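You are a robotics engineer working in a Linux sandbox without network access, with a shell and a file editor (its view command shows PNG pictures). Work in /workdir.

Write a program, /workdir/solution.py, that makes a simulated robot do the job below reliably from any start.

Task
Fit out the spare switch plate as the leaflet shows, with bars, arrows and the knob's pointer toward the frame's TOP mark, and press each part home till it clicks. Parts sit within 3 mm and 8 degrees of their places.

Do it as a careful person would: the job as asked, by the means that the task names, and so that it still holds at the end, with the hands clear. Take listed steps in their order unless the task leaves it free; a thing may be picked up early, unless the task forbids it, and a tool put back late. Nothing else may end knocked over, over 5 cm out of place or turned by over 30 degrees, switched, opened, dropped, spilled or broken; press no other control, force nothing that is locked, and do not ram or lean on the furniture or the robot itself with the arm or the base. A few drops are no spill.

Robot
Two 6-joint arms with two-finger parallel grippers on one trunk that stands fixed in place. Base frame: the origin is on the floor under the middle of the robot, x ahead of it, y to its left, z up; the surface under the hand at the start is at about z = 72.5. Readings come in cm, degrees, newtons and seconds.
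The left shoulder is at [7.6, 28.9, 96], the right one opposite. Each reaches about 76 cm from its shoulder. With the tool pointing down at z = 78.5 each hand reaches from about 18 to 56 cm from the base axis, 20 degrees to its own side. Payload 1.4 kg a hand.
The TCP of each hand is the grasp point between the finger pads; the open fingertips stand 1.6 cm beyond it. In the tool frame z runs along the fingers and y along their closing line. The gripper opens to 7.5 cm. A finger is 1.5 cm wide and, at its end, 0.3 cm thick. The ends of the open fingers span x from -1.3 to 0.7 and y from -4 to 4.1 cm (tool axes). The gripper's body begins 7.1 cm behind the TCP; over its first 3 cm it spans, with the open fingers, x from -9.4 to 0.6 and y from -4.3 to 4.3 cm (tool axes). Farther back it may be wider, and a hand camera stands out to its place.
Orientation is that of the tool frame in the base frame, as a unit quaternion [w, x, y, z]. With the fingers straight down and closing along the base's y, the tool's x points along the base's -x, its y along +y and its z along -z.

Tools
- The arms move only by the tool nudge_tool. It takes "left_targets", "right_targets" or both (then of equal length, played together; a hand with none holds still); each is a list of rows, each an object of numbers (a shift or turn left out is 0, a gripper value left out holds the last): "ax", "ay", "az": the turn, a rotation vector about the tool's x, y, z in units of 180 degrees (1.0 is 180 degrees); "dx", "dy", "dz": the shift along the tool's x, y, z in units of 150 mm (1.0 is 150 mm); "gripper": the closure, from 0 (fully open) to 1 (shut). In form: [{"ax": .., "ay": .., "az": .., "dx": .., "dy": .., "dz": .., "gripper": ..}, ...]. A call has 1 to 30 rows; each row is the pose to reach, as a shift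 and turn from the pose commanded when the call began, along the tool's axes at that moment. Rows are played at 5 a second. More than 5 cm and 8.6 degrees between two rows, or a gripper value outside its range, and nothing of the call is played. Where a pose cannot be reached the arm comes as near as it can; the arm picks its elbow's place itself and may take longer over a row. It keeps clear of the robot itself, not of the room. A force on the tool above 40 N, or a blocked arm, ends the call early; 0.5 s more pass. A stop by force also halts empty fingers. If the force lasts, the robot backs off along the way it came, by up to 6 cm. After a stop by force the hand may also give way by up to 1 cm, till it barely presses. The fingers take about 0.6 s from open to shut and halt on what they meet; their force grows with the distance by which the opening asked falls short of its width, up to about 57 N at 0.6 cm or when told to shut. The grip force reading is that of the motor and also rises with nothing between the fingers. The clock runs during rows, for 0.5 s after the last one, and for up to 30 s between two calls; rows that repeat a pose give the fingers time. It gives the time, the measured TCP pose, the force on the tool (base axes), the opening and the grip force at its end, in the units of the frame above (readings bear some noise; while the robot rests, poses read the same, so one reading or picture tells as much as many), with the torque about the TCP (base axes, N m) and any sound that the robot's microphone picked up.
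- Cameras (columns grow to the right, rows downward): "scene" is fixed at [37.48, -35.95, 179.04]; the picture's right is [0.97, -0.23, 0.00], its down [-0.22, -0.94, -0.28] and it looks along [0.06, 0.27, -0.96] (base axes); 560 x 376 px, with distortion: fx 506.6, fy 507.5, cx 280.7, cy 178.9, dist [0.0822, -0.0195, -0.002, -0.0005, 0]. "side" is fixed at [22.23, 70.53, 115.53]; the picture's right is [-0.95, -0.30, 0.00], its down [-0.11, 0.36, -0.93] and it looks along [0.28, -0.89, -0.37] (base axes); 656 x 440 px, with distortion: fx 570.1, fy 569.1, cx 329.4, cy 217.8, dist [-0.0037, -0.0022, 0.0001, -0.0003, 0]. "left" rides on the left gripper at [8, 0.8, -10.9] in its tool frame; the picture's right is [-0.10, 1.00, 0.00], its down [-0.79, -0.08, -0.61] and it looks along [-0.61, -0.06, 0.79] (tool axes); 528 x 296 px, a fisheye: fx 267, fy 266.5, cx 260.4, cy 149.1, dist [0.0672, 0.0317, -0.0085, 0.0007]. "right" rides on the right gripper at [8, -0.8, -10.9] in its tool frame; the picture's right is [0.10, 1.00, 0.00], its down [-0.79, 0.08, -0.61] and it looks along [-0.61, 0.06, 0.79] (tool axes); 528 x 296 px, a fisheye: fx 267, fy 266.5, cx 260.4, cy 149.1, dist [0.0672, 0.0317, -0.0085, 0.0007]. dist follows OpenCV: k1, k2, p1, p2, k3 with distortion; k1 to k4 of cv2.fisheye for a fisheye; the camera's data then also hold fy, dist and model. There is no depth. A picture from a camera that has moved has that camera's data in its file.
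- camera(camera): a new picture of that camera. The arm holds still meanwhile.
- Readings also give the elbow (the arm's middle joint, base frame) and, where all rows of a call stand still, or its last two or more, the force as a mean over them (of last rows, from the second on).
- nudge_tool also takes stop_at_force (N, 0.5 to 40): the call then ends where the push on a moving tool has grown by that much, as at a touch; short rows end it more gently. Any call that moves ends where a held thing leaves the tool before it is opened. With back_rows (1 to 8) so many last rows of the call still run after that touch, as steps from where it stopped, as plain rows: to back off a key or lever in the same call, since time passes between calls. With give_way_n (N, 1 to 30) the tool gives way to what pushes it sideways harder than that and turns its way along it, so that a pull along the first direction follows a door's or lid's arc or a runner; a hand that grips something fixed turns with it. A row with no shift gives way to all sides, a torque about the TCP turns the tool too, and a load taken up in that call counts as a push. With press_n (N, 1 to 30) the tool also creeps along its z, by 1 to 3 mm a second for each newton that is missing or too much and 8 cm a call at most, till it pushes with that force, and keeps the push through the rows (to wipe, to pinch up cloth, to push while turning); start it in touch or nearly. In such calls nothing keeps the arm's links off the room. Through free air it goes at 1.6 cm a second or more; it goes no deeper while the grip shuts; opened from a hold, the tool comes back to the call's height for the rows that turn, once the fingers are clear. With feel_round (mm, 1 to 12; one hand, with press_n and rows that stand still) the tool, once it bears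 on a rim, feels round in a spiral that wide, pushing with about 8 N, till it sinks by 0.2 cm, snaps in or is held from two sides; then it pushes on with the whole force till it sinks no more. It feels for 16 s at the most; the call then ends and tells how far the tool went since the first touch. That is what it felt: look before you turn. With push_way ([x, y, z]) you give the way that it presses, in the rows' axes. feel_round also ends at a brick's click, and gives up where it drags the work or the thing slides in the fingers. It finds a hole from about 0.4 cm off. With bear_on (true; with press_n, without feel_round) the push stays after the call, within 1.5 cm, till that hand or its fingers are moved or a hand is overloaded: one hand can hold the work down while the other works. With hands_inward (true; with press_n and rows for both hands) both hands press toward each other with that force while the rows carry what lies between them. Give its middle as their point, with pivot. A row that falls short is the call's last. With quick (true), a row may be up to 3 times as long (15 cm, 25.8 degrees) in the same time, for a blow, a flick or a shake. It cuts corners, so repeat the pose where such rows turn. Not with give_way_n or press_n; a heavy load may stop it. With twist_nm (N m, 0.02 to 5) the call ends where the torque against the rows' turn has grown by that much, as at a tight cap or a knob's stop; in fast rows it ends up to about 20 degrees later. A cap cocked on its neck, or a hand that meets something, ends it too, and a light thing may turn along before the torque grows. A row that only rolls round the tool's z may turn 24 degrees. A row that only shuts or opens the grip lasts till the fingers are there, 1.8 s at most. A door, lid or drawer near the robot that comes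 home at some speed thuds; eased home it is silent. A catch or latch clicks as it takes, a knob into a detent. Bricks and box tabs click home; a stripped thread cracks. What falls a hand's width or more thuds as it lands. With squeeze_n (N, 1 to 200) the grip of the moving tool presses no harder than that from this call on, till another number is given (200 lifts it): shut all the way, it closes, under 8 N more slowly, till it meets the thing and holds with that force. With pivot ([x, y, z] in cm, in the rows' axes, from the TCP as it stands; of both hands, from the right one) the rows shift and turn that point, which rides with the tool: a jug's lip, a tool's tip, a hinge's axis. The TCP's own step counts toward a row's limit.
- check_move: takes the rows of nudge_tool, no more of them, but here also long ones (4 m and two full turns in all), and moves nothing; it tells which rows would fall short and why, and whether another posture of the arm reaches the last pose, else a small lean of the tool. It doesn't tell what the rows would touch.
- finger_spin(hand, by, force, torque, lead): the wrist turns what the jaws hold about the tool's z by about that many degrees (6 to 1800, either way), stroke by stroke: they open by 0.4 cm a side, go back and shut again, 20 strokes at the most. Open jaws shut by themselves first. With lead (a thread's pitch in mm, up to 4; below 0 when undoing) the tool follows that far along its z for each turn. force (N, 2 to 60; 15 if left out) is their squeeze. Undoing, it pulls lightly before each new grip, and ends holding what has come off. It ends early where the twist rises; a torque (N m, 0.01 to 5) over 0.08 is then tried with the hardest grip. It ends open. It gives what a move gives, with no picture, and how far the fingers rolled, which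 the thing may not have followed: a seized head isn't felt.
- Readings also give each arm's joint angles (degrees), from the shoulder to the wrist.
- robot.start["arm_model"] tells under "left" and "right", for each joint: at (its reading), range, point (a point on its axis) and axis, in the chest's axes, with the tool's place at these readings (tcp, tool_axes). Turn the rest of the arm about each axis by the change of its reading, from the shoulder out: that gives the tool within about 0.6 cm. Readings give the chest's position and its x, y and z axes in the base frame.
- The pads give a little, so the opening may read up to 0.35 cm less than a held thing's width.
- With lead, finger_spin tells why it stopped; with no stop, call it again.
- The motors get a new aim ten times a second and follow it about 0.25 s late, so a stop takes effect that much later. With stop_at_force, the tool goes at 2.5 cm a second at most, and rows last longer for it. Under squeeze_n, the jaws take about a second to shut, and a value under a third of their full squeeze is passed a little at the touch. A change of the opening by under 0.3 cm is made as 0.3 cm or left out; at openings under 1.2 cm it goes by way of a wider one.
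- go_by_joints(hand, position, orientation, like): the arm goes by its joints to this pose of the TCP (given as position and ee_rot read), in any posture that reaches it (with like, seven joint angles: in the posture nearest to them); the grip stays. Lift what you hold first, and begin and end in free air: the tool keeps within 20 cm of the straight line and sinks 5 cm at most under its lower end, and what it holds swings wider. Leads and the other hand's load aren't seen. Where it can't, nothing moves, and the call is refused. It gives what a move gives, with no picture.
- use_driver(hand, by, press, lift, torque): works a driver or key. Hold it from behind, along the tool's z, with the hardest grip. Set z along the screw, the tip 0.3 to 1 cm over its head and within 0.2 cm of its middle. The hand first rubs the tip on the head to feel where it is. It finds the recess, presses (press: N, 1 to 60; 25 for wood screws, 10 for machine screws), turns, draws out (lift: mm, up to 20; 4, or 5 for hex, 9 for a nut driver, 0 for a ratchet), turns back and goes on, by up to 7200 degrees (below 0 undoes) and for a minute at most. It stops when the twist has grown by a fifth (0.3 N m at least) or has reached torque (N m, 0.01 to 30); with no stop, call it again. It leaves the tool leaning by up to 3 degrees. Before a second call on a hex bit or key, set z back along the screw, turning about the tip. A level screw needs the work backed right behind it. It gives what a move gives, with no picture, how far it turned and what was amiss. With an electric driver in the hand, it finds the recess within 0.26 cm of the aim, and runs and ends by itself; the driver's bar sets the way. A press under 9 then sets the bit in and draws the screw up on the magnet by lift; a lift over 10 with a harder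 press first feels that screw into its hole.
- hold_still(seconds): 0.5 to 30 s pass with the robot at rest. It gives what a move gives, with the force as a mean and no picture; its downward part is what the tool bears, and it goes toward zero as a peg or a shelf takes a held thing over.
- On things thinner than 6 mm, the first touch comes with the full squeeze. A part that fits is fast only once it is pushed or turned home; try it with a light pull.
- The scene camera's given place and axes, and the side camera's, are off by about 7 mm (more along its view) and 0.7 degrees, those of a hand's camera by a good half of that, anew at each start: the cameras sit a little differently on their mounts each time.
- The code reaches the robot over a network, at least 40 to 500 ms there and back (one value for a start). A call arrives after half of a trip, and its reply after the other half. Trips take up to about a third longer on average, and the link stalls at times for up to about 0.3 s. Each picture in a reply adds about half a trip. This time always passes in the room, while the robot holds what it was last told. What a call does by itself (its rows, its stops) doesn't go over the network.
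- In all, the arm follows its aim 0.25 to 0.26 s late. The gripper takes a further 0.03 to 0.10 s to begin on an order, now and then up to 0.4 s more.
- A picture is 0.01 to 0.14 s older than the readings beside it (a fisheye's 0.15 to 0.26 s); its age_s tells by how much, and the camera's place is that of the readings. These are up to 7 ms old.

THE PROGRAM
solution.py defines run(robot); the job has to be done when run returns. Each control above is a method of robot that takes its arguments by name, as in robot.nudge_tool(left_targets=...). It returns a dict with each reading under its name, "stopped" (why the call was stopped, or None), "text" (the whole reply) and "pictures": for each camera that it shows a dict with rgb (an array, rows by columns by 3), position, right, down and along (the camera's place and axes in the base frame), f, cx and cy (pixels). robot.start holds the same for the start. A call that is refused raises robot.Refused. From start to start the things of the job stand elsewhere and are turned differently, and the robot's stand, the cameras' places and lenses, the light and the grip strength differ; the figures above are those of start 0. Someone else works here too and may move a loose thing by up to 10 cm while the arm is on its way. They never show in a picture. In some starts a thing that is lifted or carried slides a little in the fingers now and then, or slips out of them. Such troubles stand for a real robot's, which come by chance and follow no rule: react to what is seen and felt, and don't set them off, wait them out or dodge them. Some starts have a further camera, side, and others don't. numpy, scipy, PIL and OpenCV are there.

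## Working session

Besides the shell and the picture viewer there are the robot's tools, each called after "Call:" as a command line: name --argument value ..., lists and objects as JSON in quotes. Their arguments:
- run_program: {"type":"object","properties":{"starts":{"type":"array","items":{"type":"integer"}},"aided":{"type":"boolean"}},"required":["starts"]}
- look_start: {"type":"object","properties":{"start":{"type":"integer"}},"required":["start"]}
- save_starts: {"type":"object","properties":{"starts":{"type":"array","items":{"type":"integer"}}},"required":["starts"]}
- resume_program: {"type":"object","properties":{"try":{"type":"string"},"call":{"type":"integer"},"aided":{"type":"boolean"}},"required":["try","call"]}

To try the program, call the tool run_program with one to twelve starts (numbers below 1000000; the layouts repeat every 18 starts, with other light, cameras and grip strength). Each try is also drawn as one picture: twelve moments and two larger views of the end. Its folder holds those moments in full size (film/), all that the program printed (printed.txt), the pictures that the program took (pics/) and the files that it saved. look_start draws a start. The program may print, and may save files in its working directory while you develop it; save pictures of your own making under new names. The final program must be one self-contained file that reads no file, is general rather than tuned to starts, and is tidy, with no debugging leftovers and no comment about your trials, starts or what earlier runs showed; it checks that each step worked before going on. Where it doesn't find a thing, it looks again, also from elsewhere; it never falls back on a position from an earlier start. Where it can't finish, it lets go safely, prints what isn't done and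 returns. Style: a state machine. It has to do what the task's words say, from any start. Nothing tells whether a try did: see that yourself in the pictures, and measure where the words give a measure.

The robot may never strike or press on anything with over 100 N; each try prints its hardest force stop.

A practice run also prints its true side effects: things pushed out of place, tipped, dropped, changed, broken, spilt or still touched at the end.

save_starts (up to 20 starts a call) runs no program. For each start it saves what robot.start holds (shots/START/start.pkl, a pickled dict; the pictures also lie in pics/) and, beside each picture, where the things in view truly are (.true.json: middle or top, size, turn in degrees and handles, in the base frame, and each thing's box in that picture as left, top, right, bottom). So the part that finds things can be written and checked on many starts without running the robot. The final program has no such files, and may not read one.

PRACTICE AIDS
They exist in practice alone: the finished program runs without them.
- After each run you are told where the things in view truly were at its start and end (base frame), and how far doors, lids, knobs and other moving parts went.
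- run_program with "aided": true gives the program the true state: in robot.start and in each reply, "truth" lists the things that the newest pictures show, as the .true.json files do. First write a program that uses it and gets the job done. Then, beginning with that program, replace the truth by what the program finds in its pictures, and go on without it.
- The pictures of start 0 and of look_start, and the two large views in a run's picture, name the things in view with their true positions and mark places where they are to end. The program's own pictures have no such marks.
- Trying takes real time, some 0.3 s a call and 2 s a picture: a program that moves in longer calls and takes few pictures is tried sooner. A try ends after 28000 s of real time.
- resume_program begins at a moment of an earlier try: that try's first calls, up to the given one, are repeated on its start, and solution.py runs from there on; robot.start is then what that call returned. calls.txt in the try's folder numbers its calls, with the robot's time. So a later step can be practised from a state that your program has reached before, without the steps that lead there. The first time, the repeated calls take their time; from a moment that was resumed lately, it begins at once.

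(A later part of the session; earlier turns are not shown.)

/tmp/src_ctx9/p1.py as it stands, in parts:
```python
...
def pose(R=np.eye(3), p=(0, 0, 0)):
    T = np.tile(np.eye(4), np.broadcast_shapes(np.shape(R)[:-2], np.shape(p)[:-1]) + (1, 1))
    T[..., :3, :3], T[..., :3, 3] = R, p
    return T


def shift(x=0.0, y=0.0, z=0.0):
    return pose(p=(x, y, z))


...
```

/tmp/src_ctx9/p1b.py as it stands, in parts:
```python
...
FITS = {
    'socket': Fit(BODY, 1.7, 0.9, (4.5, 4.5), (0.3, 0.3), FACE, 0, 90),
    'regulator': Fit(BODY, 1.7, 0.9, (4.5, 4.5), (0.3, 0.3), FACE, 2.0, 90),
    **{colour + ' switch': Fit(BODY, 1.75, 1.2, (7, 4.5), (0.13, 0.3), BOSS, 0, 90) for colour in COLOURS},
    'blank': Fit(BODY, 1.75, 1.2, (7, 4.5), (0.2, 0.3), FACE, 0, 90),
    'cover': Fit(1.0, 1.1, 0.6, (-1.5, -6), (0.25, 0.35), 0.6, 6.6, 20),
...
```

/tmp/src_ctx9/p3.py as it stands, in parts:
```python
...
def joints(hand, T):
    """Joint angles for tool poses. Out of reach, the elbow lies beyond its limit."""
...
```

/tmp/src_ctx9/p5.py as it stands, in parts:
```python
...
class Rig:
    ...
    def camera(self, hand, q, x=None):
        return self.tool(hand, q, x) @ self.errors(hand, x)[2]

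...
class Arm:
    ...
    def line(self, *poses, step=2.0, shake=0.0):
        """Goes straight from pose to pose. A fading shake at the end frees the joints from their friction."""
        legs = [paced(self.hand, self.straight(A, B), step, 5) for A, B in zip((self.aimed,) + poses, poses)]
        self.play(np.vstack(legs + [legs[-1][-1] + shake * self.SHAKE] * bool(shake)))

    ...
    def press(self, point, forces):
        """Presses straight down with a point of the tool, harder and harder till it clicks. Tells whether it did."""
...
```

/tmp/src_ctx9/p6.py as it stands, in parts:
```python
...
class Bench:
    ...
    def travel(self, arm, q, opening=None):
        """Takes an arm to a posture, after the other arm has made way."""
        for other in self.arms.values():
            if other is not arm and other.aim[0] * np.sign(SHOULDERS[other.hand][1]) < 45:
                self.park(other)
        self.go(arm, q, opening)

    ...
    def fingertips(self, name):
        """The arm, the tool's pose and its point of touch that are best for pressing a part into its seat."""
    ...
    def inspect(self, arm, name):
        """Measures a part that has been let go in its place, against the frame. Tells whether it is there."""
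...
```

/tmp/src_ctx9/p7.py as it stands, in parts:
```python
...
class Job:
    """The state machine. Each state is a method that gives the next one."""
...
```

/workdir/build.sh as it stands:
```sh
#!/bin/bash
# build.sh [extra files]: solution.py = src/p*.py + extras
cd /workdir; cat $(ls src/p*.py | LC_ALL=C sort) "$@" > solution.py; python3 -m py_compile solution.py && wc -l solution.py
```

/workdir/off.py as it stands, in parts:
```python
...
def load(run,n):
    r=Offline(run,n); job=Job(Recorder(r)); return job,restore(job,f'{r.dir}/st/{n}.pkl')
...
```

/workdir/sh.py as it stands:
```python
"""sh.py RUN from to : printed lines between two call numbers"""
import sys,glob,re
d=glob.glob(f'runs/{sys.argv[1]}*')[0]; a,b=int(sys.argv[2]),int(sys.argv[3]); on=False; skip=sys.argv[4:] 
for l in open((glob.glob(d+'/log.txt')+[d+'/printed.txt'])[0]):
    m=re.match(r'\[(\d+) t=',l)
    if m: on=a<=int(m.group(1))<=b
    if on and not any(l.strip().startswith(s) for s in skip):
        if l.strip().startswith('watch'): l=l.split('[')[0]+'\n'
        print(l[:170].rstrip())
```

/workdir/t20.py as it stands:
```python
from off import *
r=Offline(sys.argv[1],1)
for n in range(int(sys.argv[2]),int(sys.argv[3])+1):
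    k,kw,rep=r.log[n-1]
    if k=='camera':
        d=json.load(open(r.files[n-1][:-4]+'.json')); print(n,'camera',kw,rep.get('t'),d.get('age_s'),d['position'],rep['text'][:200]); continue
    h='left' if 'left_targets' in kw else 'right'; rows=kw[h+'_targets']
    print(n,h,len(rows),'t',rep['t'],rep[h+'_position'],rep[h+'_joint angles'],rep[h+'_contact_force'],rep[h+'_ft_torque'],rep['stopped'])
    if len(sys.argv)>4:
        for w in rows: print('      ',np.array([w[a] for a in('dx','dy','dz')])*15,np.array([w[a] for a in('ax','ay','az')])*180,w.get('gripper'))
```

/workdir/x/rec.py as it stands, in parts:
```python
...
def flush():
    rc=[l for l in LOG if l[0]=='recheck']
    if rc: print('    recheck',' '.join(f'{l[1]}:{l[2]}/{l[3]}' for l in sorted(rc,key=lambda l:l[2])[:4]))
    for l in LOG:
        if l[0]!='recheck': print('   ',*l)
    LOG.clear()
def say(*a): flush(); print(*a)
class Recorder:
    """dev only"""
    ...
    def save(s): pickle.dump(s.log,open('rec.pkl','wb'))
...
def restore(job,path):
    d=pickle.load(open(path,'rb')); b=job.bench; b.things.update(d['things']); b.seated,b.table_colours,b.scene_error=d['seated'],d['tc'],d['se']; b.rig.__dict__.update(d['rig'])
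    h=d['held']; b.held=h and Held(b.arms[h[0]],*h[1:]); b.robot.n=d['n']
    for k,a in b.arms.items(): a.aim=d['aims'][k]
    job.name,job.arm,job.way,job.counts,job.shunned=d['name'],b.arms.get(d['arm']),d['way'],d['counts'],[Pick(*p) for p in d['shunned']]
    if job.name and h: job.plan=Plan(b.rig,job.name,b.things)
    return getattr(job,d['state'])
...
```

```bash
cd /workdir; cat > x/e9.py <<'E'
def tr(job,tag):
    r=job.bench.robot.camera(camera='side' if 0 else job.arm.hand)
    say(tag,[ {k:v for k,v in t.items() if k!='box'} for t in r.get('truth',[]) if any(w in str(t) for w in ('plate cover','fan regulator'))])
def experiment(job):
    b=job.bench; name='cover'; fit_=FITS[name]
    arm,tool,touch=b.fingertips(name); job.arm=arm
    b.travel(arm,b.rig.joints(arm.hand,shift(z=4.0)@tool),6.6); b.inspect(arm,name); tr(job,'before')
    F=b.things['frame']
    for dx,forces in ((0,(5,11,16,20,24,27,30,33)),(0,(5,15,25,30,33,36,39,42)),(-6,(5,11,16,20,24,27,30,33)),(6,(5,11,16,20,24,27,30,33))):
        T=pose(p=F[:3,0]*dx)@tool
        try:
            arm.line(shift(z=4)@T,step=1.5); arm.line(shift(z=-.3)@T,step=.8); ok=arm.press(touch,forces); arm.line(shift(z=4)@T,step=1.2)
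        except Trouble as e: say('trouble',e); ok=False
        say('dx',dx,ok); arm.line(shift(z=4)@tool,step=1.5); b.inspect(arm,name); tr(job,'after')
        if ok: break
def run(robot):
    robot=Recorder(robot); job=Job(robot); restore(job,'/workdir/runs/029_start20/st/384.pkl')
    try: experiment(job)
    finally: flush(); robot.save()
E
./build.sh x/rec.py x/e9.py; ls runs | tail -3
```

```text
1977 solution.py
029_start24
029_start25
029_start37
```

Call:
resume_program --try "029_start20" --call 384 --aided true

```text
start 20: the program ran to its end; ended at 846 s after 59 calls; force stops 0; side effects: none; picture: runs/030_start20/film.png
truly, at the start (base frame, cm): socket module middle [50.1, -19.2, 74.1], turned 60.0 degrees; fan regulator middle [41.4, 19.8, 74.5], turned 29.0 degrees; blank module middle [73.0, 8.1, 73.5], turned -178.0 degrees; blue switch module middle [43.3, 4.2, 73.5], turned -85.0 degrees; blue barred rocker middle [70.2, -13.6, 74.6], turned -65.0 degrees; yellow switch module middle [74.5, 20.0, 73.5], turned 49.0 degrees; yellow barred rocker middle [65.9, -4.1, 74.6], turned -65.0 degrees; red switch module middle [58.9, 3.6, 73.5], turned -57.0 degrees; red barred rocker middle [68.1, -8.9, 74.6], turned -65.0 degrees; regulator knob middle [33.9, 20.8, 73.2], turned -62.0 degrees; socket guard middle [46.0, 10.9, 73.6], turned -60.0 degrees; plate cover middle [64.3, 24.4, 75.7], turned -86.0 degrees; cream towel middle [66.4, -43.7, 74.3], its own corners [[55.8, -48.3, 73.0], [64.9, -51.4, 73.0], [78.3, -55.0, 72.9], [57.8, -44.1, 78.2]], 32% lying open; cover rest middle [64.3, 24.4, 73.9], turned -86.0 degrees
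truly, at the end (base frame, cm): socket module middle [53.0, 29.5, 75.7], turned -90.0 degrees; fan regulator middle [53.0, 22.8, 76.2], turned -90.0 degrees; blank module middle [53.0, 14.9, 75.7], turned 90.0 degrees; blue switch module middle [53.0, 26.2, 75.9], turned -91.0 degrees; blue barred rocker middle [70.2, -13.6, 74.6], turned -65.0 degrees; yellow switch module middle [53.0, 19.4, 75.9], turned 90.0 degrees; yellow barred rocker middle [65.9, -4.1, 74.6], turned -65.0 degrees; red switch module middle [53.0, 17.2, 75.9], turned 90.0 degrees; red barred rocker middle [68.1, -8.9, 74.6], turned -65.0 degrees; regulator knob middle [33.9, 20.8, 73.2], turned -62.0 degrees; socket guard middle [46.0, 10.9, 73.6], turned -60.0 degrees; plate cover middle [53.0, 22.8, 76.9], turned -90.0 degrees; cover rest middle [64.3, 24.4, 73.9], turned -86.0 degrees; rocker board middle [68.1, -8.9, 73.5], turned -65.0 degrees; switch plate leaflet middle [92.6, 21.0, 85.8], turned -98.0 degrees
size': [4.4, 4.5, 3.2], 'yaw': -90.0, 'tilt': 0, 'foot_top_z': [74.1, 77.3]}, {'name': 'fan regulator', 'centre': [53.0, 22.8, 76.2], 'size': [4.4, 4.5, 4.1], 'yaw': -90.0, 'tilt': 0, 'foot_top_z': [74.1, 78.2]}, {'name': 'blank module', 'centre': [53.0, 14.9, 75.7], 'size': [2.2, 4.5, 3.2], 'yaw': 90.0, 'tilt': 0, 'foot_top_z': [74.1, 77.3]}, {'name': 'blue switch module', 'centre': [53.0, 26.2, 75.9], 'size': [2.2, 4.5, 3.6], 'yaw': -91.0, 'tilt': 0, 'foot_top_z': [74.1, 77.7]}, {'name': 'blue barred rocker', 'centre': [70.2, -13.6, 74.6], 'size': [2.1, 4.4, 0.8], 'yaw': -65.0, 'tilt': 0, 'foot_top_z': [74.2, 75.0]}, {'name': 'yellow switch module', 'centre': [53.0, 19.4, 75.9], 'size': [2.2, 4.5, 3.6], 'yaw': 90.0, 'tilt': 0, 'foot_top_z': [74.1, 77.7]}, {'name': 'yellow barred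 rocker', 'centre': [65.9, -4.1, 74.6], 'size': [2.1, 4.4, 0.8], 'yaw': -65.0, 'tilt': 0, 'foot_top_z': [74.2, 75.0]}, {'name': 'red switch module', 'centre': [53.0, 17.2, 75.9], 'size': [2.2, 4.5, 3.6], 'yaw': 90.0, 'tilt': 0, 'foot_top_z': [74.1, 77.7]}, {'name': 'red barred rocker', 'centre': [68.1, -8.9, 74.6], 'size': [2.1, 4.4, 0.8], 'yaw': -65.0, 'tilt': 0, 'foot_top_z': [74.2, 75.0]}, {'name': 'regulator knob', 'centre': [33.9, 20.8, 73.2], 'size': [2.4, 2.4, 1.5], 'yaw': -62.0, 'tilt': 0, 'foot_top_z': [72.5, 74.0]}, {'name': 'socket guard', 'centre': [46.0, 10.9, 73.6], 'size': [4.0, 4.0, 2.1], 'yaw': -60.0, 'tilt': 0, 'foot_top_z': [72.5, 74.6]}, {'name': 'plate cover', 'centre': [53.0, 22.8, 76.9], 'size': [24.5, 8.9, 0.8], 'yaw': -90.0, 'tilt': 0, 'foot_top_z': [76.5, 77.3]}, {'name': 'cover rest', 'centre': [64.3, 24.4, 73.9], 'size': [13.2, 9.2, 2.8], 'yaw': -86.0, 'tilt': 0, 'foot_top_z': [72.5, 75.3]}, {'name': 'rocker board', 'centre': [68.1, -8.9, 73.5], 'size': [15.0, 6.4, 2.1], 'yaw': -65.0, 'tilt': 0, 'foot_top_z': [72.5, 74.6]}, {'name': 'switch plate leaflet', 'centre': [92.6, 21.0, 85.8], 'size': [42.0, 19.3, 26.5], 'yaw': -98.0, 'tilt': 0, 'foot_top_z': [72.5, 99.0]}]}
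    bearing [0.83] 397
    in line or loose [(0.92, 0.99), (0.92, 0.99)] [-0.01  0.02 -0.06 -0.53 -0.76 -0.08] [-0.2   0.03 -0.03 -0.36 -0.98 -0.17]
    inspect cover 0.92 0.99 132 [-0.01  0.01 -0.03 -0.46 -0.35  0.  ]
after [{'name': 'fan regulator', 'centre': [53.0, 22.8, 76.2], 'size': [4.4, 4.5, 4.1], 'yaw': -90.0, 'tilt': 0, 'foot_top_z': [74.1, 78.2]}, {'name': 'plate cover', 'centre': [53.0, 22.8, 76.9], 'size': [24.5, 8.9, 0.8], 'yaw': -90.0, 'tilt': 0, 'foot_top_z': [76.5, 77.3]}]
```

```bash
cd /workdir; cut -c1-330 runs/030_start20/printed.txt
```

```text
    ODD 385 {'truth': [{'name': 'socket module', 'centre': [53.0, 29.5, 75.7], 'size': [4.4, 4.5, 3.2], 'yaw': -90.0, 'tilt': 0, 'foot_top_z': [74.1, 77.3]}, {'name': 'fan regulator', 'centre': [53.0, 22.8, 76.2], 'size': [4.4, 4.5, 4.1], 'yaw': -90.0, 'tilt': 0, 'foot_top_z': [74.1, 78.2]}, {'name': 'blank module', 'centre': [5
    bearing [0.81] 508
    in line or loose [(0.92, 0.99), (0.88, 0.96)] [-0.    0.01  0.15 -0.57 -0.51 -0.02] [ 0.09 -0.03  0.17  0.52  0.73 -0.17]
    inspect cover 0.92 0.99 141 [-0.    0.01  0.17 -0.56 -0.02 -0.11]
before [{'name': 'fan regulator', 'centre': [53.0, 22.8, 76.2], 'size': [4.4, 4.5, 4.1], 'yaw': -90.0, 'tilt': 0, 'foot_top_z': [74.1, 78.2]}, {'name': 'plate cover', 'centre': [53.0, 22.8, 77.0], 'size': [24.5, 8.9, 0.8], 'yaw': -90.0, 'tilt': 0, 'foot_top_z': [76.6, 77.4]}]
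    ODD 388 {'truth': [{'name': 'socket module', 'centre': [53.0, 29.5, 75.7], 'size': [4.4, 4.5, 3.2], 'yaw': -90.0, 'tilt': 0, 'foot_top_z': [74.1, 77.3]}, {'name': 'fan regulator', 'centre': [53.0, 22.8, 76.2], 'size': [4.4, 4.5, 4.1], 'yaw': -90.0, 'tilt': 0, 'foot_top_z': [74.1, 78.2]}, {'name': 'blank module', 'centre': [5
    ODD 389 {'truth': [{'name': 'socket module', 'centre': [53.0, 29.5, 75.7], 'size': [4.4, 4.5, 3.2], 'yaw': -90.0, 'tilt': 0, 'foot_top_z': [74.1, 77.3]}, {'name': 'fan regulator', 'centre': [53.0, 22.8, 76.2], 'size': [4.4, 4.5, 4.1], 'yaw': -90.0, 'tilt': 0, 'foot_top_z': [74.1, 78.2]}, {'name': 'blank module', 'centre': [5
    ODD 390 {'truth': [{'name': 'socket module', 'centre': [53.0, 29.5, 75.7], 'size': [4.4, 4.5, 3.2], 'yaw': -90.0, 'tilt': 0, 'foot_top_z': [74.1, 77.3]}, {'name': 'fan regulator', 'centre': [53.0, 22.8, 76.2], 'size': [4.4, 4.5, 4.1], 'yaw': -90.0, 'tilt': 0, 'foot_top_z': [74.1, 78.2]}, {'name': 'blank module', 'centre': [5
    press 5 [53.13 22.58 77.43] [1.5, -0.4, 3.8] 0
    ODD 391 {'truth': [{'name': 'socket module', 'centre': [53.0, 29.5, 75.7], 'size': [4.4, 4.5, 3.2], 'yaw': -90.0, 'tilt': 0, 'foot_top_z': [74.1, 77.3]}, {'name': 'fan regulator', 'centre': [53.0, 22.8, 76.2], 'size': [4.4, 4.5, 4.1], 'yaw': -90.0, 'tilt': 0, 'foot_top_z': [74.1, 78.2]}, {'name': 'blank module', 'centre': [5
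    press 11 [53.03 22.59 77.31] [3.0, -0.1, 9.7] 0
    ODD 392 {'truth': [{'name': 'socket module', 'centre': [53.0, 29.5, 75.7], 'size': [4.4, 4.5, 3.2], 'yaw': -90.0, 'tilt': 0, 'foot_top_z': [74.1, 77.3]}, {'name': 'fan regulator', 'centre': [53.0, 22.8, 76.2], 'size': [4.4, 4.5, 4.1], 'yaw': -90.0, 'tilt': 0, 'foot_top_z': [74.1, 78.2]}, {'name': 'blank module', 'centre': [5
    press 16 [52.99 22.74 77.18] [-4.0, 0.8, 15.0] 0
    ODD 393 {'truth': [{'name': 'socket module', 'centre': [53.0, 29.5, 75.7], 'size': [4.4, 4.5, 3.2], 'yaw': -90.0, 'tilt': 0, 'foot_top_z': [74.1, 77.3]}, {'name': 'fan regulator', 'centre': [53.0, 22.8, 76.2], 'size': [4.4, 4.5, 4.1], 'yaw': -90.0, 'tilt': 0, 'foot_top_z': [74.1, 78.2]}, {'name': 'blank module', 'centre': [5
    press 20 [52.95 22.75 77.  ] [1.3, -0.2, 18.3] 0
    ODD 394 {'truth': [{'name': 'socket module', 'centre': [53.0, 29.5, 75.7], 'size': [4.4, 4.5, 3.2], 'yaw': -90.0, 'tilt': 0, 'foot_top_z': [74.1, 77.3]}, {'name': 'fan regulator', 'centre': [53.0, 22.8, 76.2], 'size': [4.4, 4.5, 4.1], 'yaw': -90.0, 'tilt': 0, 'foot_top_z': [74.1, 78.2]}, {'name': 'blank module', 'centre': [5
    press 24 [52.75 22.62 76.85] [1.3, 1.6, 23.2] 0
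    ODD 395 {'truth': [{'name': 'socket module', 'centre': [53.0, 29.5, 75.7], 'size': [4.4, 4.5, 3.2], 'yaw': -90.0, 'tilt': 0, 'foot_top_z': [74.1, 77.3]}, {'name': 'fan regulator', 'centre': [53.0, 22.8, 76.2], 'size': [4.4, 4.5, 4.1], 'yaw': -90.0, 'tilt': 0, 'foot_top_z': [74.1, 78.2]}, {'name': 'blank module', 'centre': [5
    press 27 [52.67 22.67 76.75] [2.4, 0.0, 25.3] 0
    ODD 396 {'truth': [{'name': 'socket module', 'centre': [53.0, 29.5, 75.7], 'size': [4.4, 4.5, 3.2], 'yaw': -90.0, 'tilt': 0, 'foot_top_z': [74.1, 77.3]}, {'name': 'fan regulator', 'centre': [53.0, 22.8, 76.2], 'size': [4.4, 4.5, 4.1], 'yaw': -90.0, 'tilt': 0, 'foot_top_z': [74.1, 78.2]}, {'name': 'blank module', 'centre': [5
    press 30 [52.48 22.67 76.39] [0.5, -1.3, 26.7] 0
    ODD 397 {'truth': [{'name': 'socket module', 'centre': [53.0, 29.5, 75.7], 'size': [4.4, 4.5, 3.2], 'yaw': -90.0, 'tilt': 0, 'foot_top_z': [74.1, 77.3]}, {'name': 'fan regulator', 'centre': [53.0, 22.8, 76.2], 'size': [4.4, 4.5, 4.1], 'yaw': -90.0, 'tilt': 0, 'foot_top_z': [74.1, 78.2]}, {'name': 'blank module', 'centre': [5
    press 33 [52.4  22.58 76.18] [3.9, 0.6, 31.9] 0
    ODD 398 {'truth': [{'name': 'socket module', 'centre': [53.0, 29.5, 75.7], 'size': [4.4, 4.5, 3.2], 'yaw': -90.0, 'tilt': 0, 'foot_top_z': [74.1, 77.3]}, {'name': 'fan regulator', 'centre': [53.0, 22.8, 76.2], 'size': [4.4, 4.5, 4.1], 'yaw': -90.0, 'tilt': 0, 'foot_top_z': [74.1, 78.2]}, {'name': 'blank module', 'centre': [5
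    ODD 399 {'truth': [{'name': 'socket module', 'centre': [53.0, 29.5, 75.7], 'size': [4.4, 4.5, 3.2], 'yaw': -90.0, 'tilt': 0, 'foot_top_z': [74.1, 77.3]}, {'name': 'fan regulator', 'centre': [53.0, 22.8, 76.2], 'size': [4.4, 4.5, 4.1], 'yaw': -90.0, 'tilt': 0, 'foot_top_z': [74.1, 78.2]}, {'name': 'blank module', 'centre': [5
dx 0 False
    ODD 400 {'truth': [{'name': 'socket module', 'centre': [53.0, 29.5, 75.7], 'size': [4.4, 4.5, 3.2], 'yaw': -90.0, 'tilt': 0, 'foot_top_z': [74.1, 77.3]}, {'name': 'fan regulator', 'centre': [53.0, 22.8, 76.2], 'size': [4.4, 4.5, 4.1], 'yaw': -90.0, 'tilt': 0, 'foot_top_z': [74.1, 78.2]}, {'name': 'blank module', 'centre': [5
    bearing [0.85] 368
    in line or loose [(0.91, 0.99), (0.93, 1.0)] [-0.   -0.   -0.04 -0.55  0.16  0.26] [-0.24 -0.01 -0.08 -0.43 -0.49  0.08]
    inspect cover 0.91 0.99 139 [-0.   -0.01 -0.   -0.6   0.02  0.24]
after [{'name': 'fan regulator', 'centre': [53.0, 22.8, 76.2], 'size': [4.4, 4.5, 4.1], 'yaw': -90.0, 'tilt': 0, 'foot_top_z': [74.1, 78.2]}, {'name': 'plate cover', 'centre': [53.0, 22.8, 76.9], 'size': [24.5, 8.9, 0.8], 'yaw': -90.0, 'tilt': 0, 'foot_top_z': [76.5, 77.2]}]
    ODD 403 {'truth': [{'name': 'socket module', 'centre': [53.0, 29.5, 75.7], 'size': [4.4, 4.5, 3.2], 'yaw': -90.0, 'tilt': 0, 'foot_top_z': [74.1, 77.3]}, {'name': 'fan regulator', 'centre': [53.0, 22.8, 76.2], 'size': [4.4, 4.5, 4.1], 'yaw': -90.0, 'tilt': 0, 'foot_top_z': [74.1, 78.2]}, {'name': 'blank module', 'centre': [5
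    ODD 404 {'truth': [{'name': 'socket module', 'centre': [53.0, 29.5, 75.7], 'size': [4.4, 4.5, 3.2], 'yaw': -90.0, 'tilt': 0, 'foot_top_z': [74.1, 77.3]}, {'name': 'fan regulator', 'centre': [53.0, 22.8, 76.2], 'size': [4.4, 4.5, 4.1], 'yaw': -90.0, 'tilt': 0, 'foot_top_z': [74.1, 78.2]}, {'name': 'blank module', 'centre': [5
    ODD 405 {'truth': [{'name': 'socket module', 'centre': [53.0, 29.5, 75.7], 'size': [4.4, 4.5, 3.2], 'yaw': -90.0, 'tilt': 0, 'foot_top_z': [74.1, 77.3]}, {'name': 'fan regulator', 'centre': [53.0, 22.8, 76.2], 'size': [4.4, 4.5, 4.1], 'yaw': -90.0, 'tilt': 0, 'foot_top_z': [74.1, 78.2]}, {'name': 'blank module', 'centre': [5
    press 5 [53.17 22.47 77.28] [7.0, -1.8, 1.8] 0
    ODD 406 {'truth': [{'name': 'socket module', 'centre': [53.0, 29.5, 75.7], 'size': [4.4, 4.5, 3.2], 'yaw': -90.0, 'tilt': 0, 'foot_top_z': [74.1, 77.3]}, {'name': 'fan regulator', 'centre': [53.0, 22.8, 76.2], 'size': [4.4, 4.5, 4.1], 'yaw': -90.0, 'tilt': 0, 'foot_top_z': [74.1, 78.2]}, {'name': 'blank module', 'centre': [5
    press 15 [53.06 22.48 77.03] [3.0, -0.5, 12.6] 0
    ODD 407 {'truth': [{'name': 'socket module', 'centre': [53.0, 29.5, 75.7], 'size': [4.4, 4.5, 3.2], 'yaw': -90.0, 'tilt': 0, 'foot_top_z': [74.1, 77.3]}, {'name': 'fan regulator', 'centre': [53.0, 22.8, 76.2], 'size': [4.4, 4.5, 4.1], 'yaw': -90.0, 'tilt': 0, 'foot_top_z': [74.1, 78.2]}, {'name': 'blank module', 'centre': [5
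    press 25 [52.75 22.41 76.72] [3.1, -0.6, 22.5] 0
    ODD 408 {'truth': [{'name': 'socket module', 'centre': [53.0, 29.5, 75.7], 'size': [4.4, 4.5, 3.2], 'yaw': -90.0, 'tilt': 0, 'foot_top_z': [74.1, 77.3]}, {'name': 'fan regulator', 'centre': [53.0, 22.8, 76.2], 'size': [4.4, 4.5, 4.1], 'yaw': -90.0, 'tilt': 0, 'foot_top_z': [74.1, 78.2]}, {'name': 'blank module', 'centre': [5
    press 30 [52.73 22.51 76.61] [5.0, -0.9, 28.8] 0
    ODD 409 {'truth': [{'name': 'socket module', 'centre': [53.0, 29.5, 75.7], 'size': [4.4, 4.5, 3.2], 'yaw': -90.0, 'tilt': 0, 'foot_top_z': [74.1, 77.3]}, {'name': 'fan regulator', 'centre': [53.0, 22.8, 76.2], 'size': [4.4, 4.5, 4.1], 'yaw': -90.0, 'tilt': 0, 'foot_top_z': [74.1, 78.2]}, {'name': 'blank module', 'centre': [5
    press 33 [52.5  22.52 76.08] [4.1, -0.3, 29.9] 0
    ODD 410 {'stopped in row 2 (left hand)': 'the arm was blocked (hand on something outside); the commanded pose is now the measured one', 'truth': [{'name': 'socket module', 'centre': [53.0, 29.5, 75.7], 'size': [4.4, 4.5, 3.2], 'yaw': -90.0, 'tilt': 0, 'foot_top_z': [74.1, 77.3]}, {'name': 'fan regulator', 'centre': [53.0, 22
    ODD 411 {'truth': [{'name': 'socket module', 'centre': [53.0, 29.5, 75.7], 'size': [4.4, 4.5, 3.2], 'yaw': -90.0, 'tilt': 0, 'foot_top_z': [74.1, 77.3]}, {'name': 'fan regulator', 'centre': [53.0, 22.8, 76.2], 'size': [4.4, 4.5, 4.1], 'yaw': -90.0, 'tilt': 0, 'foot_top_z': [74.1, 78.2]}, {'name': 'blank module', 'centre': [5
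    ODD 412 {'truth': [{'name': 'socket module', 'centre': [53.0, 29.5, 75.7], 'size': [4.4, 4.5, 3.2], 'yaw': -90.0, 'tilt': 0, 'foot_top_z': [74.1, 77.3]}, {'name': 'fan regulator', 'centre': [53.0, 22.8, 76.2], 'size': [4.4, 4.5, 4.1], 'yaw': -90.0, 'tilt': 0, 'foot_top_z': [74.1, 78.2]}, {'name': 'blank module', 'centre': [5
dx 0 False
    ODD 413 {'truth': [{'name': 'socket module', 'centre': [53.0, 29.5, 75.7], 'size': [4.4, 4.5, 3.2], 'yaw': -90.0, 'tilt': 0, 'foot_top_z': [74.1, 77.3]}, {'name': 'fan regulator', 'centre': [53.0, 22.8, 76.2], 'size': [4.4, 4.5, 4.1], 'yaw': -90.0, 'tilt': 0, 'foot_top_z': [74.1, 78.2]}, {'name': 'blank module', 'centre': [5
    bearing [0.86] 406
    in line or loose [(0.92, 0.99), (0.92, 0.99)] [-0.01  0.   -0.05 -0.39 -0.51 -0.48] [-0.21 -0.02 -0.08 -0.41 -0.88 -0.26]
    inspect cover 0.92 1.0 138 [-0.01  0.01 -0.03 -0.31 -0.21 -0.14]
after [{'name': 'fan regulator', 'centre': [53.0, 22.8, 76.2], 'size': [4.4, 4.5, 4.1], 'yaw': -90.0, 'tilt': 0, 'foot_top_z': [74.1, 78.2]}, {'name': 'plate cover', 'centre': [53.0, 22.8, 76.9], 'size': [24.5, 8.9, 0.8], 'yaw': -90.0, 'tilt': 0, 'foot_top_z': [76.5, 77.2]}]
    ODD 416 {'truth': [{'name': 'socket module', 'centre': [53.0, 29.5, 75.7], 'size': [4.4, 4.5, 3.2], 'yaw': -90.0, 'tilt': 0, 'foot_top_z': [74.1, 77.3]}, {'name': 'fan regulator', 'centre': [53.0, 22.8, 76.2], 'size': [4.4, 4.5, 4.1], 'yaw': -90.0, 'tilt': 0, 'foot_top_z': [74.1, 78.2]}, {'name': 'blank module', 'centre': [5
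    ODD 417 {'heard': 'snap', 'truth': [{'name': 'socket module', 'centre': [53.0, 29.5, 75.7], 'size': [4.4, 4.5, 3.2], 'yaw': -90.0, 'tilt': 0, 'foot_top_z': [74.1, 77.3]}, {'name': 'fan regulator', 'centre': [53.0, 22.8, 76.2], 'size': [4.4, 4.5, 4.1], 'yaw': -90.0, 'tilt': 0, 'foot_top_z': [74.1, 78.2]}, {'name': 'blank modu
    ODD 418 {'truth': [{'name': 'socket module', 'centre': [53.0, 29.5, 75.7], 'size': [4.4, 4.5, 3.2], 'yaw': -90.0, 'tilt': 0, 'foot_top_z': [74.1, 77.3]}, {'name': 'fan regulator', 'centre': [53.0, 22.8, 76.2], 'size': [4.4, 4.5, 4.1], 'yaw': -90.0, 'tilt': 0, 'foot_top_z': [74.1, 78.2]}, {'name': 'blank module', 'centre': [5
    press 5 [52.59 28.69 77.01] [-8.3, -0.1, 8.5] 0
    ODD 419 {'truth': [{'name': 'socket module', 'centre': [53.0, 29.5, 75.7], 'size': [4.4, 4.5, 3.2], 'yaw': -90.0, 'tilt': 0, 'foot_top_z': [74.1, 77.3]}, {'name': 'fan regulator', 'centre': [53.0, 22.8, 76.2], 'size': [4.4, 4.5, 4.1], 'yaw': -90.0, 'tilt': 0, 'foot_top_z': [74.1, 78.2]}, {'name': 'blank module', 'centre': [5
    press 11 [52.55 28.72 76.91] [0.1, -0.1, 14.3] 0
    ODD 420 {'truth': [{'name': 'socket module', 'centre': [53.0, 29.5, 75.7], 'size': [4.4, 4.5, 3.2], 'yaw': -90.0, 'tilt': 0, 'foot_top_z': [74.1, 77.3]}, {'name': 'fan regulator', 'centre': [53.0, 22.8, 76.2], 'size': [4.4, 4.5, 4.1], 'yaw': -90.0, 'tilt': 0, 'foot_top_z': [74.1, 78.2]}, {'name': 'blank module', 'centre': [5
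    press 16 [52.52 28.76 76.82] [1.7, -0.5, 18.9] 0
    ODD 421 {'truth': [{'name': 'socket module', 'centre': [53.0, 29.5, 75.7], 'size': [4.4, 4.5, 3.2], 'yaw': -90.0, 'tilt': 0, 'foot_top_z': [74.1, 77.3]}, {'name': 'fan regulator', 'centre': [53.0, 22.8, 76.2], 'size': [4.4, 4.5, 4.1], 'yaw': -90.0, 'tilt': 0, 'foot_top_z': [74.1, 78.2]}, {'name': 'blank module', 'centre': [5
    press 20 [52.49 28.77 76.75] [-1.9, 0.3, 22.7] 0
    ODD 422 {'truth': [{'name': 'socket module', 'centre': [53.0, 29.5, 75.7], 'size': [4.4, 4.5, 3.2], 'yaw': -90.0, 'tilt': 0, 'foot_top_z': [74.1, 77.3]}, {'name': 'fan regulator', 'centre': [53.0, 22.8, 76.2], 'size': [4.4, 4.5, 4.1], 'yaw': -90.0, 'tilt': 0, 'foot_top_z': [74.1, 78.2]}, {'name': 'blank module', 'centre': [5
    press 24 [52.25 28.79 76.51] [-1.2, -0.1, 26.5] 0
    ODD 423 {'truth': [{'name': 'socket module', 'centre': [53.0, 29.5, 75.7], 'size': [4.4, 4.5, 3.2], 'yaw': -90.0, 'tilt': 0, 'foot_top_z': [74.1, 77.3]}, {'name': 'fan regulator', 'centre': [53.0, 22.8, 76.2], 'size': [4.4, 4.5, 4.1], 'yaw': -90.0, 'tilt': 0, 'foot_top_z': [74.1, 78.2]}, {'name': 'blank module', 'centre': [5
    press 27 [52.02 28.78 76.03] [-3.4, -0.3, 29.7] 0
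    ODD 424 {'stopped in row 2 (left hand)': 'the arm was blocked (hand on something outside); the commanded pose is now the measured one', 'truth': [{'name': 'socket module', 'centre': [53.0, 29.5, 75.7], 'size': [4.4, 4.5, 3.2], 'yaw': -90.0, 'tilt': 0, 'foot_top_z': [74.1, 77.3]}, {'name': 'fan regulator', 'centre': [53.0, 22
    ODD 425 {'truth': [{'name': 'socket module', 'centre': [53.0, 29.5, 75.7], 'size': [4.4, 4.5, 3.2], 'yaw': -90.0, 'tilt': 0, 'foot_top_z': [74.1, 77.3]}, {'name': 'fan regulator', 'centre': [53.0, 22.8, 76.2], 'size': [4.4, 4.5, 4.1], 'yaw': -90.0, 'tilt': 0, 'foot_top_z': [74.1, 78.2]}, {'name': 'blank module', 'centre': [5
    ODD 426 {'truth': [{'name': 'socket module', 'centre': [53.0, 29.5, 75.7], 'size': [4.4, 4.5, 3.2], 'yaw': -90.0, 'tilt': 0, 'foot_top_z': [74.1, 77.3]}, {'name': 'fan regulator', 'centre': [53.0, 22.8, 76.2], 'size': [4.4, 4.5, 4.1], 'yaw': -90.0, 'tilt': 0, 'foot_top_z': [74.1, 78.2]}, {'name': 'blank module', 'centre': [5
dx -6 False
    ODD 427 {'truth': [{'name': 'socket module', 'centre': [53.0, 29.5, 75.7], 'size': [4.4, 4.5, 3.2], 'yaw': -90.0, 'tilt': 0, 'foot_top_z': [74.1, 77.3]}, {'name': 'fan regulator', 'centre': [53.0, 22.8, 76.2], 'size': [4.4, 4.5, 4.1], 'yaw': -90.0, 'tilt': 0, 'foot_top_z': [74.1, 78.2]}, {'name': 'blank module', 'centre': [5
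    bearing [0.79] 426
    in line or loose [(0.92, 0.99), (0.93, 1.0)] [-0.01  0.01  0.01 -0.46 -0.48 -0.1 ] [-0.22  0.03 -0.06 -0.39 -0.94 -0.21]
    inspect cover 0.92 1.0 131 [-0.01  0.01  0.   -0.43 -0.13 -0.11]
after [{'name': 'fan regulator', 'centre': [53.0, 22.8, 76.2], 'size': [4.4, 4.5, 4.1], 'yaw': -90.0, 'tilt': 0, 'foot_top_z': [74.1, 78.2]}, {'name': 'plate cover', 'centre': [53.0, 22.8, 76.9], 'size': [24.5, 8.9, 0.8], 'yaw': -90.0, 'tilt': 0, 'foot_top_z': [76.5, 77.3]}]
    ODD 430 {'truth': [{'name': 'socket module', 'centre': [53.0, 29.5, 75.7], 'size': [4.4, 4.5, 3.2], 'yaw': -90.0, 'tilt': 0, 'foot_top_z': [74.1, 77.3]}, {'name': 'fan regulator', 'centre': [53.0, 22.8, 76.2], 'size': [4.4, 4.5, 4.1], 'yaw': -90.0, 'tilt': 0, 'foot_top_z': [74.1, 78.2]}, {'name': 'blank module', 'centre': [5
    ODD 431 {'truth': [{'name': 'socket module', 'centre': [53.0, 29.5, 75.7], 'size': [4.4, 4.5, 3.2], 'yaw': -90.0, 'tilt': 0, 'foot_top_z': [74.1, 77.3]}, {'name': 'fan regulator', 'centre': [53.0, 22.8, 76.2], 'size': [4.4, 4.5, 4.1], 'yaw': -90.0, 'tilt': 0, 'foot_top_z': [74.1, 78.2]}, {'name': 'blank module', 'centre': [5
    ODD 432 {'truth': [{'name': 'socket module', 'centre': [53.0, 29.5, 75.7], 'size': [4.4, 4.5, 3.2], 'yaw': -90.0, 'tilt': 0, 'foot_top_z': [74.1, 77.3]}, {'name': 'fan regulator', 'centre': [53.0, 22.8, 76.2], 'size': [4.4, 4.5, 4.1], 'yaw': -90.0, 'tilt': 0, 'foot_top_z': [74.1, 78.2]}, {'name': 'blank module', 'centre': [5
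    press 5 [52.73 17.   77.1 ] [5.0, -2.4, 8.6] 0
    ODD 433 {'truth': [{'name': 'socket module', 'centre': [53.0, 29.5, 75.7], 'size': [4.4, 4.5, 3.2], 'yaw': -90.0, 'tilt': 0, 'foot_top_z': [74.1, 77.3]}, {'name': 'fan regulator', 'centre': [53.0, 22.8, 76.2], 'size': [4.4, 4.5, 4.1], 'yaw': -90.0, 'tilt': 0, 'foot_top_z': [74.1, 78.2]}, {'name': 'blank module', 'centre': [5
    press 11 [52.66 16.91 76.98] [4.1, -1.8, 15.1] 0
    ODD 434 {'truth': [{'name': 'socket module', 'centre': [53.0, 29.5, 75.7], 'size': [4.4, 4.5, 3.2], 'yaw': -90.0, 'tilt': 0, 'foot_top_z': [74.1, 77.3]}, {'name': 'fan regulator', 'centre': [53.0, 22.8, 76.2], 'size': [4.4, 4.5, 4.1], 'yaw': -90.0, 'tilt': 0, 'foot_top_z': [74.1, 78.2]}, {'name': 'blank module', 'centre': [5
    press 16 [52.61 16.92 76.91] [0.8, 0.5, 19.8] 0
    ODD 435 {'truth': [{'name': 'socket module', 'centre': [53.0, 29.5, 75.7], 'size': [4.4, 4.5, 3.2], 'yaw': -90.0, 'tilt': 0, 'foot_top_z': [74.1, 77.3]}, {'name': 'fan regulator', 'centre': [53.0, 22.8, 76.2], 'size': [4.4, 4.5, 4.1], 'yaw': -90.0, 'tilt': 0, 'foot_top_z': [74.1, 78.2]}, {'name': 'blank module', 'centre': [5
    press 20 [52.57 16.97 76.82] [-5.6, 0.3, 23.2] 0
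    ODD 436 {'truth': [{'name': 'socket module', 'centre': [53.0, 29.5, 75.7], 'size': [4.4, 4.5, 3.2], 'yaw': -90.0, 'tilt': 0, 'foot_top_z': [74.1, 77.3]}, {'name': 'fan regulator', 'centre': [53.0, 22.8, 76.2], 'size': [4.4, 4.5, 4.1], 'yaw': -90.0, 'tilt': 0, 'foot_top_z': [74.1, 78.2]}, {'name': 'blank module', 'centre': [5
    press 24 [52.4  17.02 76.56] [-2.6, 0.1, 27.5] 0
    ODD 437 {'truth': [{'name': 'socket module', 'centre': [53.0, 29.5, 75.7], 'size': [4.4, 4.5, 3.2], 'yaw': -90.0, 'tilt': 0, 'foot_top_z': [74.1, 77.3]}, {'name': 'fan regulator', 'centre': [53.0, 22.8, 76.2], 'size': [4.4, 4.5, 4.1], 'yaw': -90.0, 'tilt': 0, 'foot_top_z': [74.1, 78.2]}, {'name': 'blank module', 'centre': [5
    press 27 [52.2  17.13 76.09] [-6.3, 0.4, 28.6] 0
    ODD 438 {'stopped in row 2 (left hand)': 'the arm was blocked (hand on something outside); the commanded pose is now the measured one', 'truth': [{'name': 'socket module', 'centre': [53.0, 29.5, 75.7], 'size': [4.4, 4.5, 3.2], 'yaw': -90.0, 'tilt': 0, 'foot_top_z': [74.1, 77.3]}, {'name': 'fan regulator', 'centre': [53.0, 22
    ODD 439 {'truth': [{'name': 'socket module', 'centre': [53.0, 29.5, 75.7], 'size': [4.4, 4.5, 3.2], 'yaw': -90.0, 'tilt': 0, 'foot_top_z': [74.1, 77.3]}, {'name': 'fan regulator', 'centre': [53.0, 22.8, 76.2], 'size': [4.4, 4.5, 4.1], 'yaw': -90.0, 'tilt': 0, 'foot_top_z': [74.1, 78.2]}, {'name': 'blank module', 'centre': [5
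    ODD 440 {'truth': [{'name': 'socket module', 'centre': [53.0, 29.5, 75.7], 'size': [4.4, 4.5, 3.2], 'yaw': -90.0, 'tilt': 0, 'foot_top_z': [74.1, 77.3]}, {'name': 'fan regulator', 'centre': [53.0, 22.8, 76.2], 'size': [4.4, 4.5, 4.1], 'yaw': -90.0, 'tilt': 0, 'foot_top_z': [74.1, 78.2]}, {'name': 'blank module', 'centre': [5
dx 6 False
    ODD 441 {'truth': [{'name': 'socket module', 'centre': [53.0, 29.5, 75.7], 'size': [4.4, 4.5, 3.2], 'yaw': -90.0, 'tilt': 0, 'foot_top_z': [74.1, 77.3]}, {'name': 'fan regulator', 'centre': [53.0, 22.8, 76.2], 'size': [4.4, 4.5, 4.1], 'yaw': -90.0, 'tilt': 0, 'foot_top_z': [74.1, 78.2]}, {'name': 'blank module', 'centre': [5
    bearing [0.83] 397
    in line or loose [(0.92, 0.99), (0.92, 0.99)] [-0.01  0.02 -0.06 -0.53 -0.76 -0.08] [-0.2   0.03 -0.03 -0.36 -0.98 -0.17]
    inspect cover 0.92 0.99 132 [-0.01  0.01 -0.03 -0.46 -0.35  0.  ]
after [{'name': 'fan regulator', 'centre': [53.0, 22.8, 76.2], 'size': [4.4, 4.5, 4.1], 'yaw': -90.0, 'tilt': 0, 'foot_top_z': [74.1, 78.2]}, {'name': 'plate cover', 'centre': [53.0, 22.8, 76.9], 'size': [24.5, 8.9, 0.8], 'yaw': -90.0, 'tilt': 0, 'foot_top_z': [76.5, 77.3]}]
```

```bash
cd /workdir; python3 sh.py 029_start37 340 366 recheck | cut -c1-200 | head -60; python3 t20.py 029_start37 348 362; grep -h "pick.* 2\.[012][0-9]* \[" runs/02[89]*/log.txt -A8 | grep -A8 -h "pick.*-\?3\.[0-9]" | grep "pick\|gripped" | cut -c1-170 | head -40
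```

```text
[340 t=727 cpu=58] blank check
    bearing [0.83] 969
    in line or loose [(0.77, 0.84), (0.92, 0.99)] [-0.03 -0.04 -0.   -0.97  1.66  0.24] [ 0.   -0.35  0.3  -3.51 -0.34 -0.53]
    inspect blank 0.92 0.99 77 [-0.   -0.34  0.29 -3.49 -0.35 -0.58]
    bearing [0.78, 0.78] 433
    in line or loose [(0.95, 1.0), (0.95, 1.0)] [-0.03  0.01  0.06  0.79  1.71  0.71] [ 0.05 -0.27  0.16 -4.86 -0.25 -0.42]
    inspect blank 0.95 1.0 58 [-0.03  0.01  0.08  0.95  1.34  0.65]
[344 t=734 cpu=60] blank choose
[344 t=734 cpu=60] cover survey
[345 t=734 cpu=60] cover look
    observe cover [('cover', 0.84, 0.95), ('cover', 0.82, 0.93)]
    around [('rest', 0.65, 98), ('frame', 0.33, 243)]
    camera [-0.01  0.01 -0.18  0.05  0.06 -0.09]
[347 t=741 cpu=61] cover grasp
    pick left 2.1807583560477943 [ -23.69   79.3    34.06   43.1    -0.39 -114.57] [-1.16 -3.18 -0.16] [ 0.26  0.39 -0.88]
    settle [-0.32 -0.04 -0.52]
    observe cover [('cover', 0.77, 0.88)]
    around [('rest', 0.51, 84), ('frame', 0.34, 311)]
    camera [-0.04  0.   -0.05  0.    0.17 -0.03]
[351 t=760 cpu=61] cover look
    observe cover [('cover', 0.86, 0.96), ('cover', 0.86, 0.96)]
    around [('rest', 0.6, 129), ('frame', 0.24, 258)]
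    camera [ 0.03 -0.07 -0.2  -0.29 -0.1   0.08]
[353 t=765 cpu=62] cover grasp
    pick right 2.1807583560477943 [ 29.5   76.1   35.22  36.05   2.62 -62.18] [ 1.06 -3.19 -0.14] [-0.26  0.39 -0.88]
    settle [0.09 0.17 0.51]
    observe cover [('cover', 0.82, 0.92)]
    around [('rest', 0.6, 87), ('frame', 0.18, 324)]
    camera [-0.08 -0.04 -0.32 -0.16  0.41 -0.  ]
    settle [ 0.11 -0.03 -0.14]
    gripped [ 0.07 -0.05  0.16] 0.0
cover: the fingers did not shut on it as they should
[361 t=796 cpu=64] cover recover
[362 t=798 cpu=64] cover survey
348 right 29 t 749.0 [18.66, -50.38, 98.31] [-57.9, 0.1, 0.0, 103.4, 73.8, 90.5, 0.4] [0.8, -2.0, 0.1] [-0.04, 0.0, -0.02] None
349 left 30 t 755.8 [63.19, 0.34, 80.14] [23.7, 77.6, 0.0, 26.7, 52.1, 89.6, 114.8] [11.5, -4.7, -2.3] [0.01, 0.09, -0.06] None
350 left 15 t 759.6 [63.48, 0.46, 80.42] [23.5, 78.1, 0.0, 25.4, 52.5, 89.4, 114.7] [5.7, -2.9, 0.4] [0.03, -0.04, 0.0] None
351 camera {'camera': 'left'} None 0.216 [58.49, -5.56, 91.6] taken
352 left 18 t 765.1 [61.82, 1.9, 78.9] [28.6, 73.5, 0.0, 35.9, 35.8, 98.9, 6.3] [2.9, -1.0, -0.3] [-0.02, 0.0, -0.03] None
353 camera {'camera': 'left'} None 0.184 [49.67, 6.48, 83.23] taken
354 left 30 t 774.4 [18.45, 50.49, 98.58] [-58.6, -0.5, 0.0, 103.3, 73.9, 90.0, -0.4] [0.0, -1.4, -0.4] [0.01, 0.02, 0.03] None
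355 right 30 t 781.1 [63.15, -1.34, 81.72] [29.5, 74.5, 0.0, 28.8, 44.3, 87.6, -61.6] [4.3, 3.1, 0.3] [-0.01, -0.01, -0.04] None
356 right 15 t 785.0 [63.07, -1.42, 81.52] [29.4, 74.6, 0.0, 28.8, 44.5, 87.3, -62.1] [11.8, 7.1, -1.7] [-0.06, 0.09, 0.02] None
357 camera {'camera': 'right'} None 0.191 [59.79, -12.36, 88.68] taken
358 right 4 t 787.9 [62.96, -1.4, 81.42] [29.5, 74.2, 0.0, 29.9, 44.0, 87.4, -62.1] [4.1, 2.1, -1.3] [0.02, 0.08, 0.01] None
359 right 18 t 792.3 [63.09, -1.0, 77.87] [29.9, 75.1, 0.0, 36.7, 34.9, 88.0, -61.0] [-1.8, -0.8, -1.0] [-0.03, 0.03, 0.04] None
360 right 4 t 794.1 [63.28, -0.91, 78.44] [29.9, 75.1, 0.0, 35.6, 35.7, 88.0, -61.1] [-1.0, -1.1, 0.0] [-0.05, -0.03, -0.01] None
361 right 4 t 795.9 [63.1, -1.03, 77.85] [29.8, 75.1, 0.0, 36.7, 34.9, 88.0, -61.1] [1.1, 1.9, -0.3] [-0.01, -0.06, -0.01] None
362 right 4 t 797.6 [63.07, -0.9, 81.62] [29.9, 73.2, 0.0, 32.1, 41.5, 88.0, -61.1] [-6.4, -2.8, -1.0] [0.03, -0.04, 0.01] None
    pick left 2.1828721663081683 [ -1.16  67.36  48.5   55.72  -0.17 -93.71] [0.05 3.36 0.1 ] [-0.   -0.14 -0.99]
    gripped [0.02 0.06 0.07] 2.05
    pick left 2.2032572088794358 [ -3.89  38.63 100.44  29.42  -2.39 -87.07] [ 1.15 -3.29 -0.04] [ 0.    0.28 -0.96]
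    gripped [-0.05  0.07  0.12] 2.09
    pick left 2.2032572088794358 [ -18.18   72.15   43.03   51.3     0.4  -111.03] [-1.2  -3.29 -0.04] [ 0.13  0.27 -0.95]
    gripped [ 0.06 -0.03 -0.14] 2.08
    pick right 2.1 [ 6.06 75.15 34.31 45.49 -3.11  9.83] [ 0.   -1.2   0.38] [ 0.    0.38 -0.92]
    gripped [-0.09  0.04 -0.01] 2.04
    pick left 2.2032572088794358 [-31.27  72.18  41.02  54.81   7.05  64.58] [-0.05  3.29 -0.04] [ 0.   -0.28 -0.96]
    gripped [ 0.08 -0.   -0.06] 2.1
    pick left 2.2032572088794358 [-23.36  64.8   54.97  41.08   1.41  79.9 ] [-0.05  3.29 -0.04] [ 0.   -0.28 -0.96]
    gripped [ 0.09  0.13 -0.1 ] 2.08
    pick left 2.1828721663081683 [-17.91  63.06  57.11  53.32   3.22  66.54] [ 0.05 -3.36  0.1 ] [-0.    0.14 -0.99]
    gripped [-0.04  0.18 -0.22] 2.06
    pick left 2.1807583560477943 [ -23.69   79.3    34.06   43.1    -0.39 -114.57] [-1.16 -3.18 -0.16] [ 0.26  0.39 -0.88]
    pick right 2.1807583560477943 [ 29.5   76.1   35.22  36.05   2.62 -62.18] [ 1.06 -3.19 -0.14] [-0.26  0.39 -0.88]
    gripped [ 0.07 -0.05  0.16] 0.0
```

```bash
cd /workdir; python3 - <<'E'
import pickle,glob
for d in sorted(glob.glob('runs/02[89]_*')):
    L=pickle.load(open(d+'/rec.pkl','rb'))
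    print(d,[k+1 for k,e in enumerate(L) if e[0]=='camera' and 'heard' in e[2]],[(k+1,e[2]['stopped'][:60]) for k,e in enumerate(L) if e[2].get('stopped')], set(kk for e in L for kk in e[2] if 'reach' in kk or 'short' in kk), [e[2].get('stops so far') for e in L if 'stops so far' in e[2]][-1:])
E
grep -n "ODD" runs/029_start23/log.txt | grep -v snap | cut -c1-250
```

```text
runs/028_start18 [] [] set() []
runs/028_start19 [] [] set() []
runs/028_start22 [] [(96, 'stopped in row 5 (left hand): the held thing left the tool; ')] set() []
runs/029_start20 [] [] set() []
runs/029_start21 [] [(192, 'stopped in row 2 (right hand): the arm was blocked (hand on ')] set() [1]
runs/029_start23 [] [(326, 'stopped in row 2 (right hand): the force on the tool passed ')] set() ['1, the hardest at 48 N']
runs/029_start24 [] [] set() []
runs/029_start25 [] [] set() []
runs/029_start37 [] [(287, 'stopped in row 2 (right hand): the arm was blocked (hand on ')] set() [1]
```

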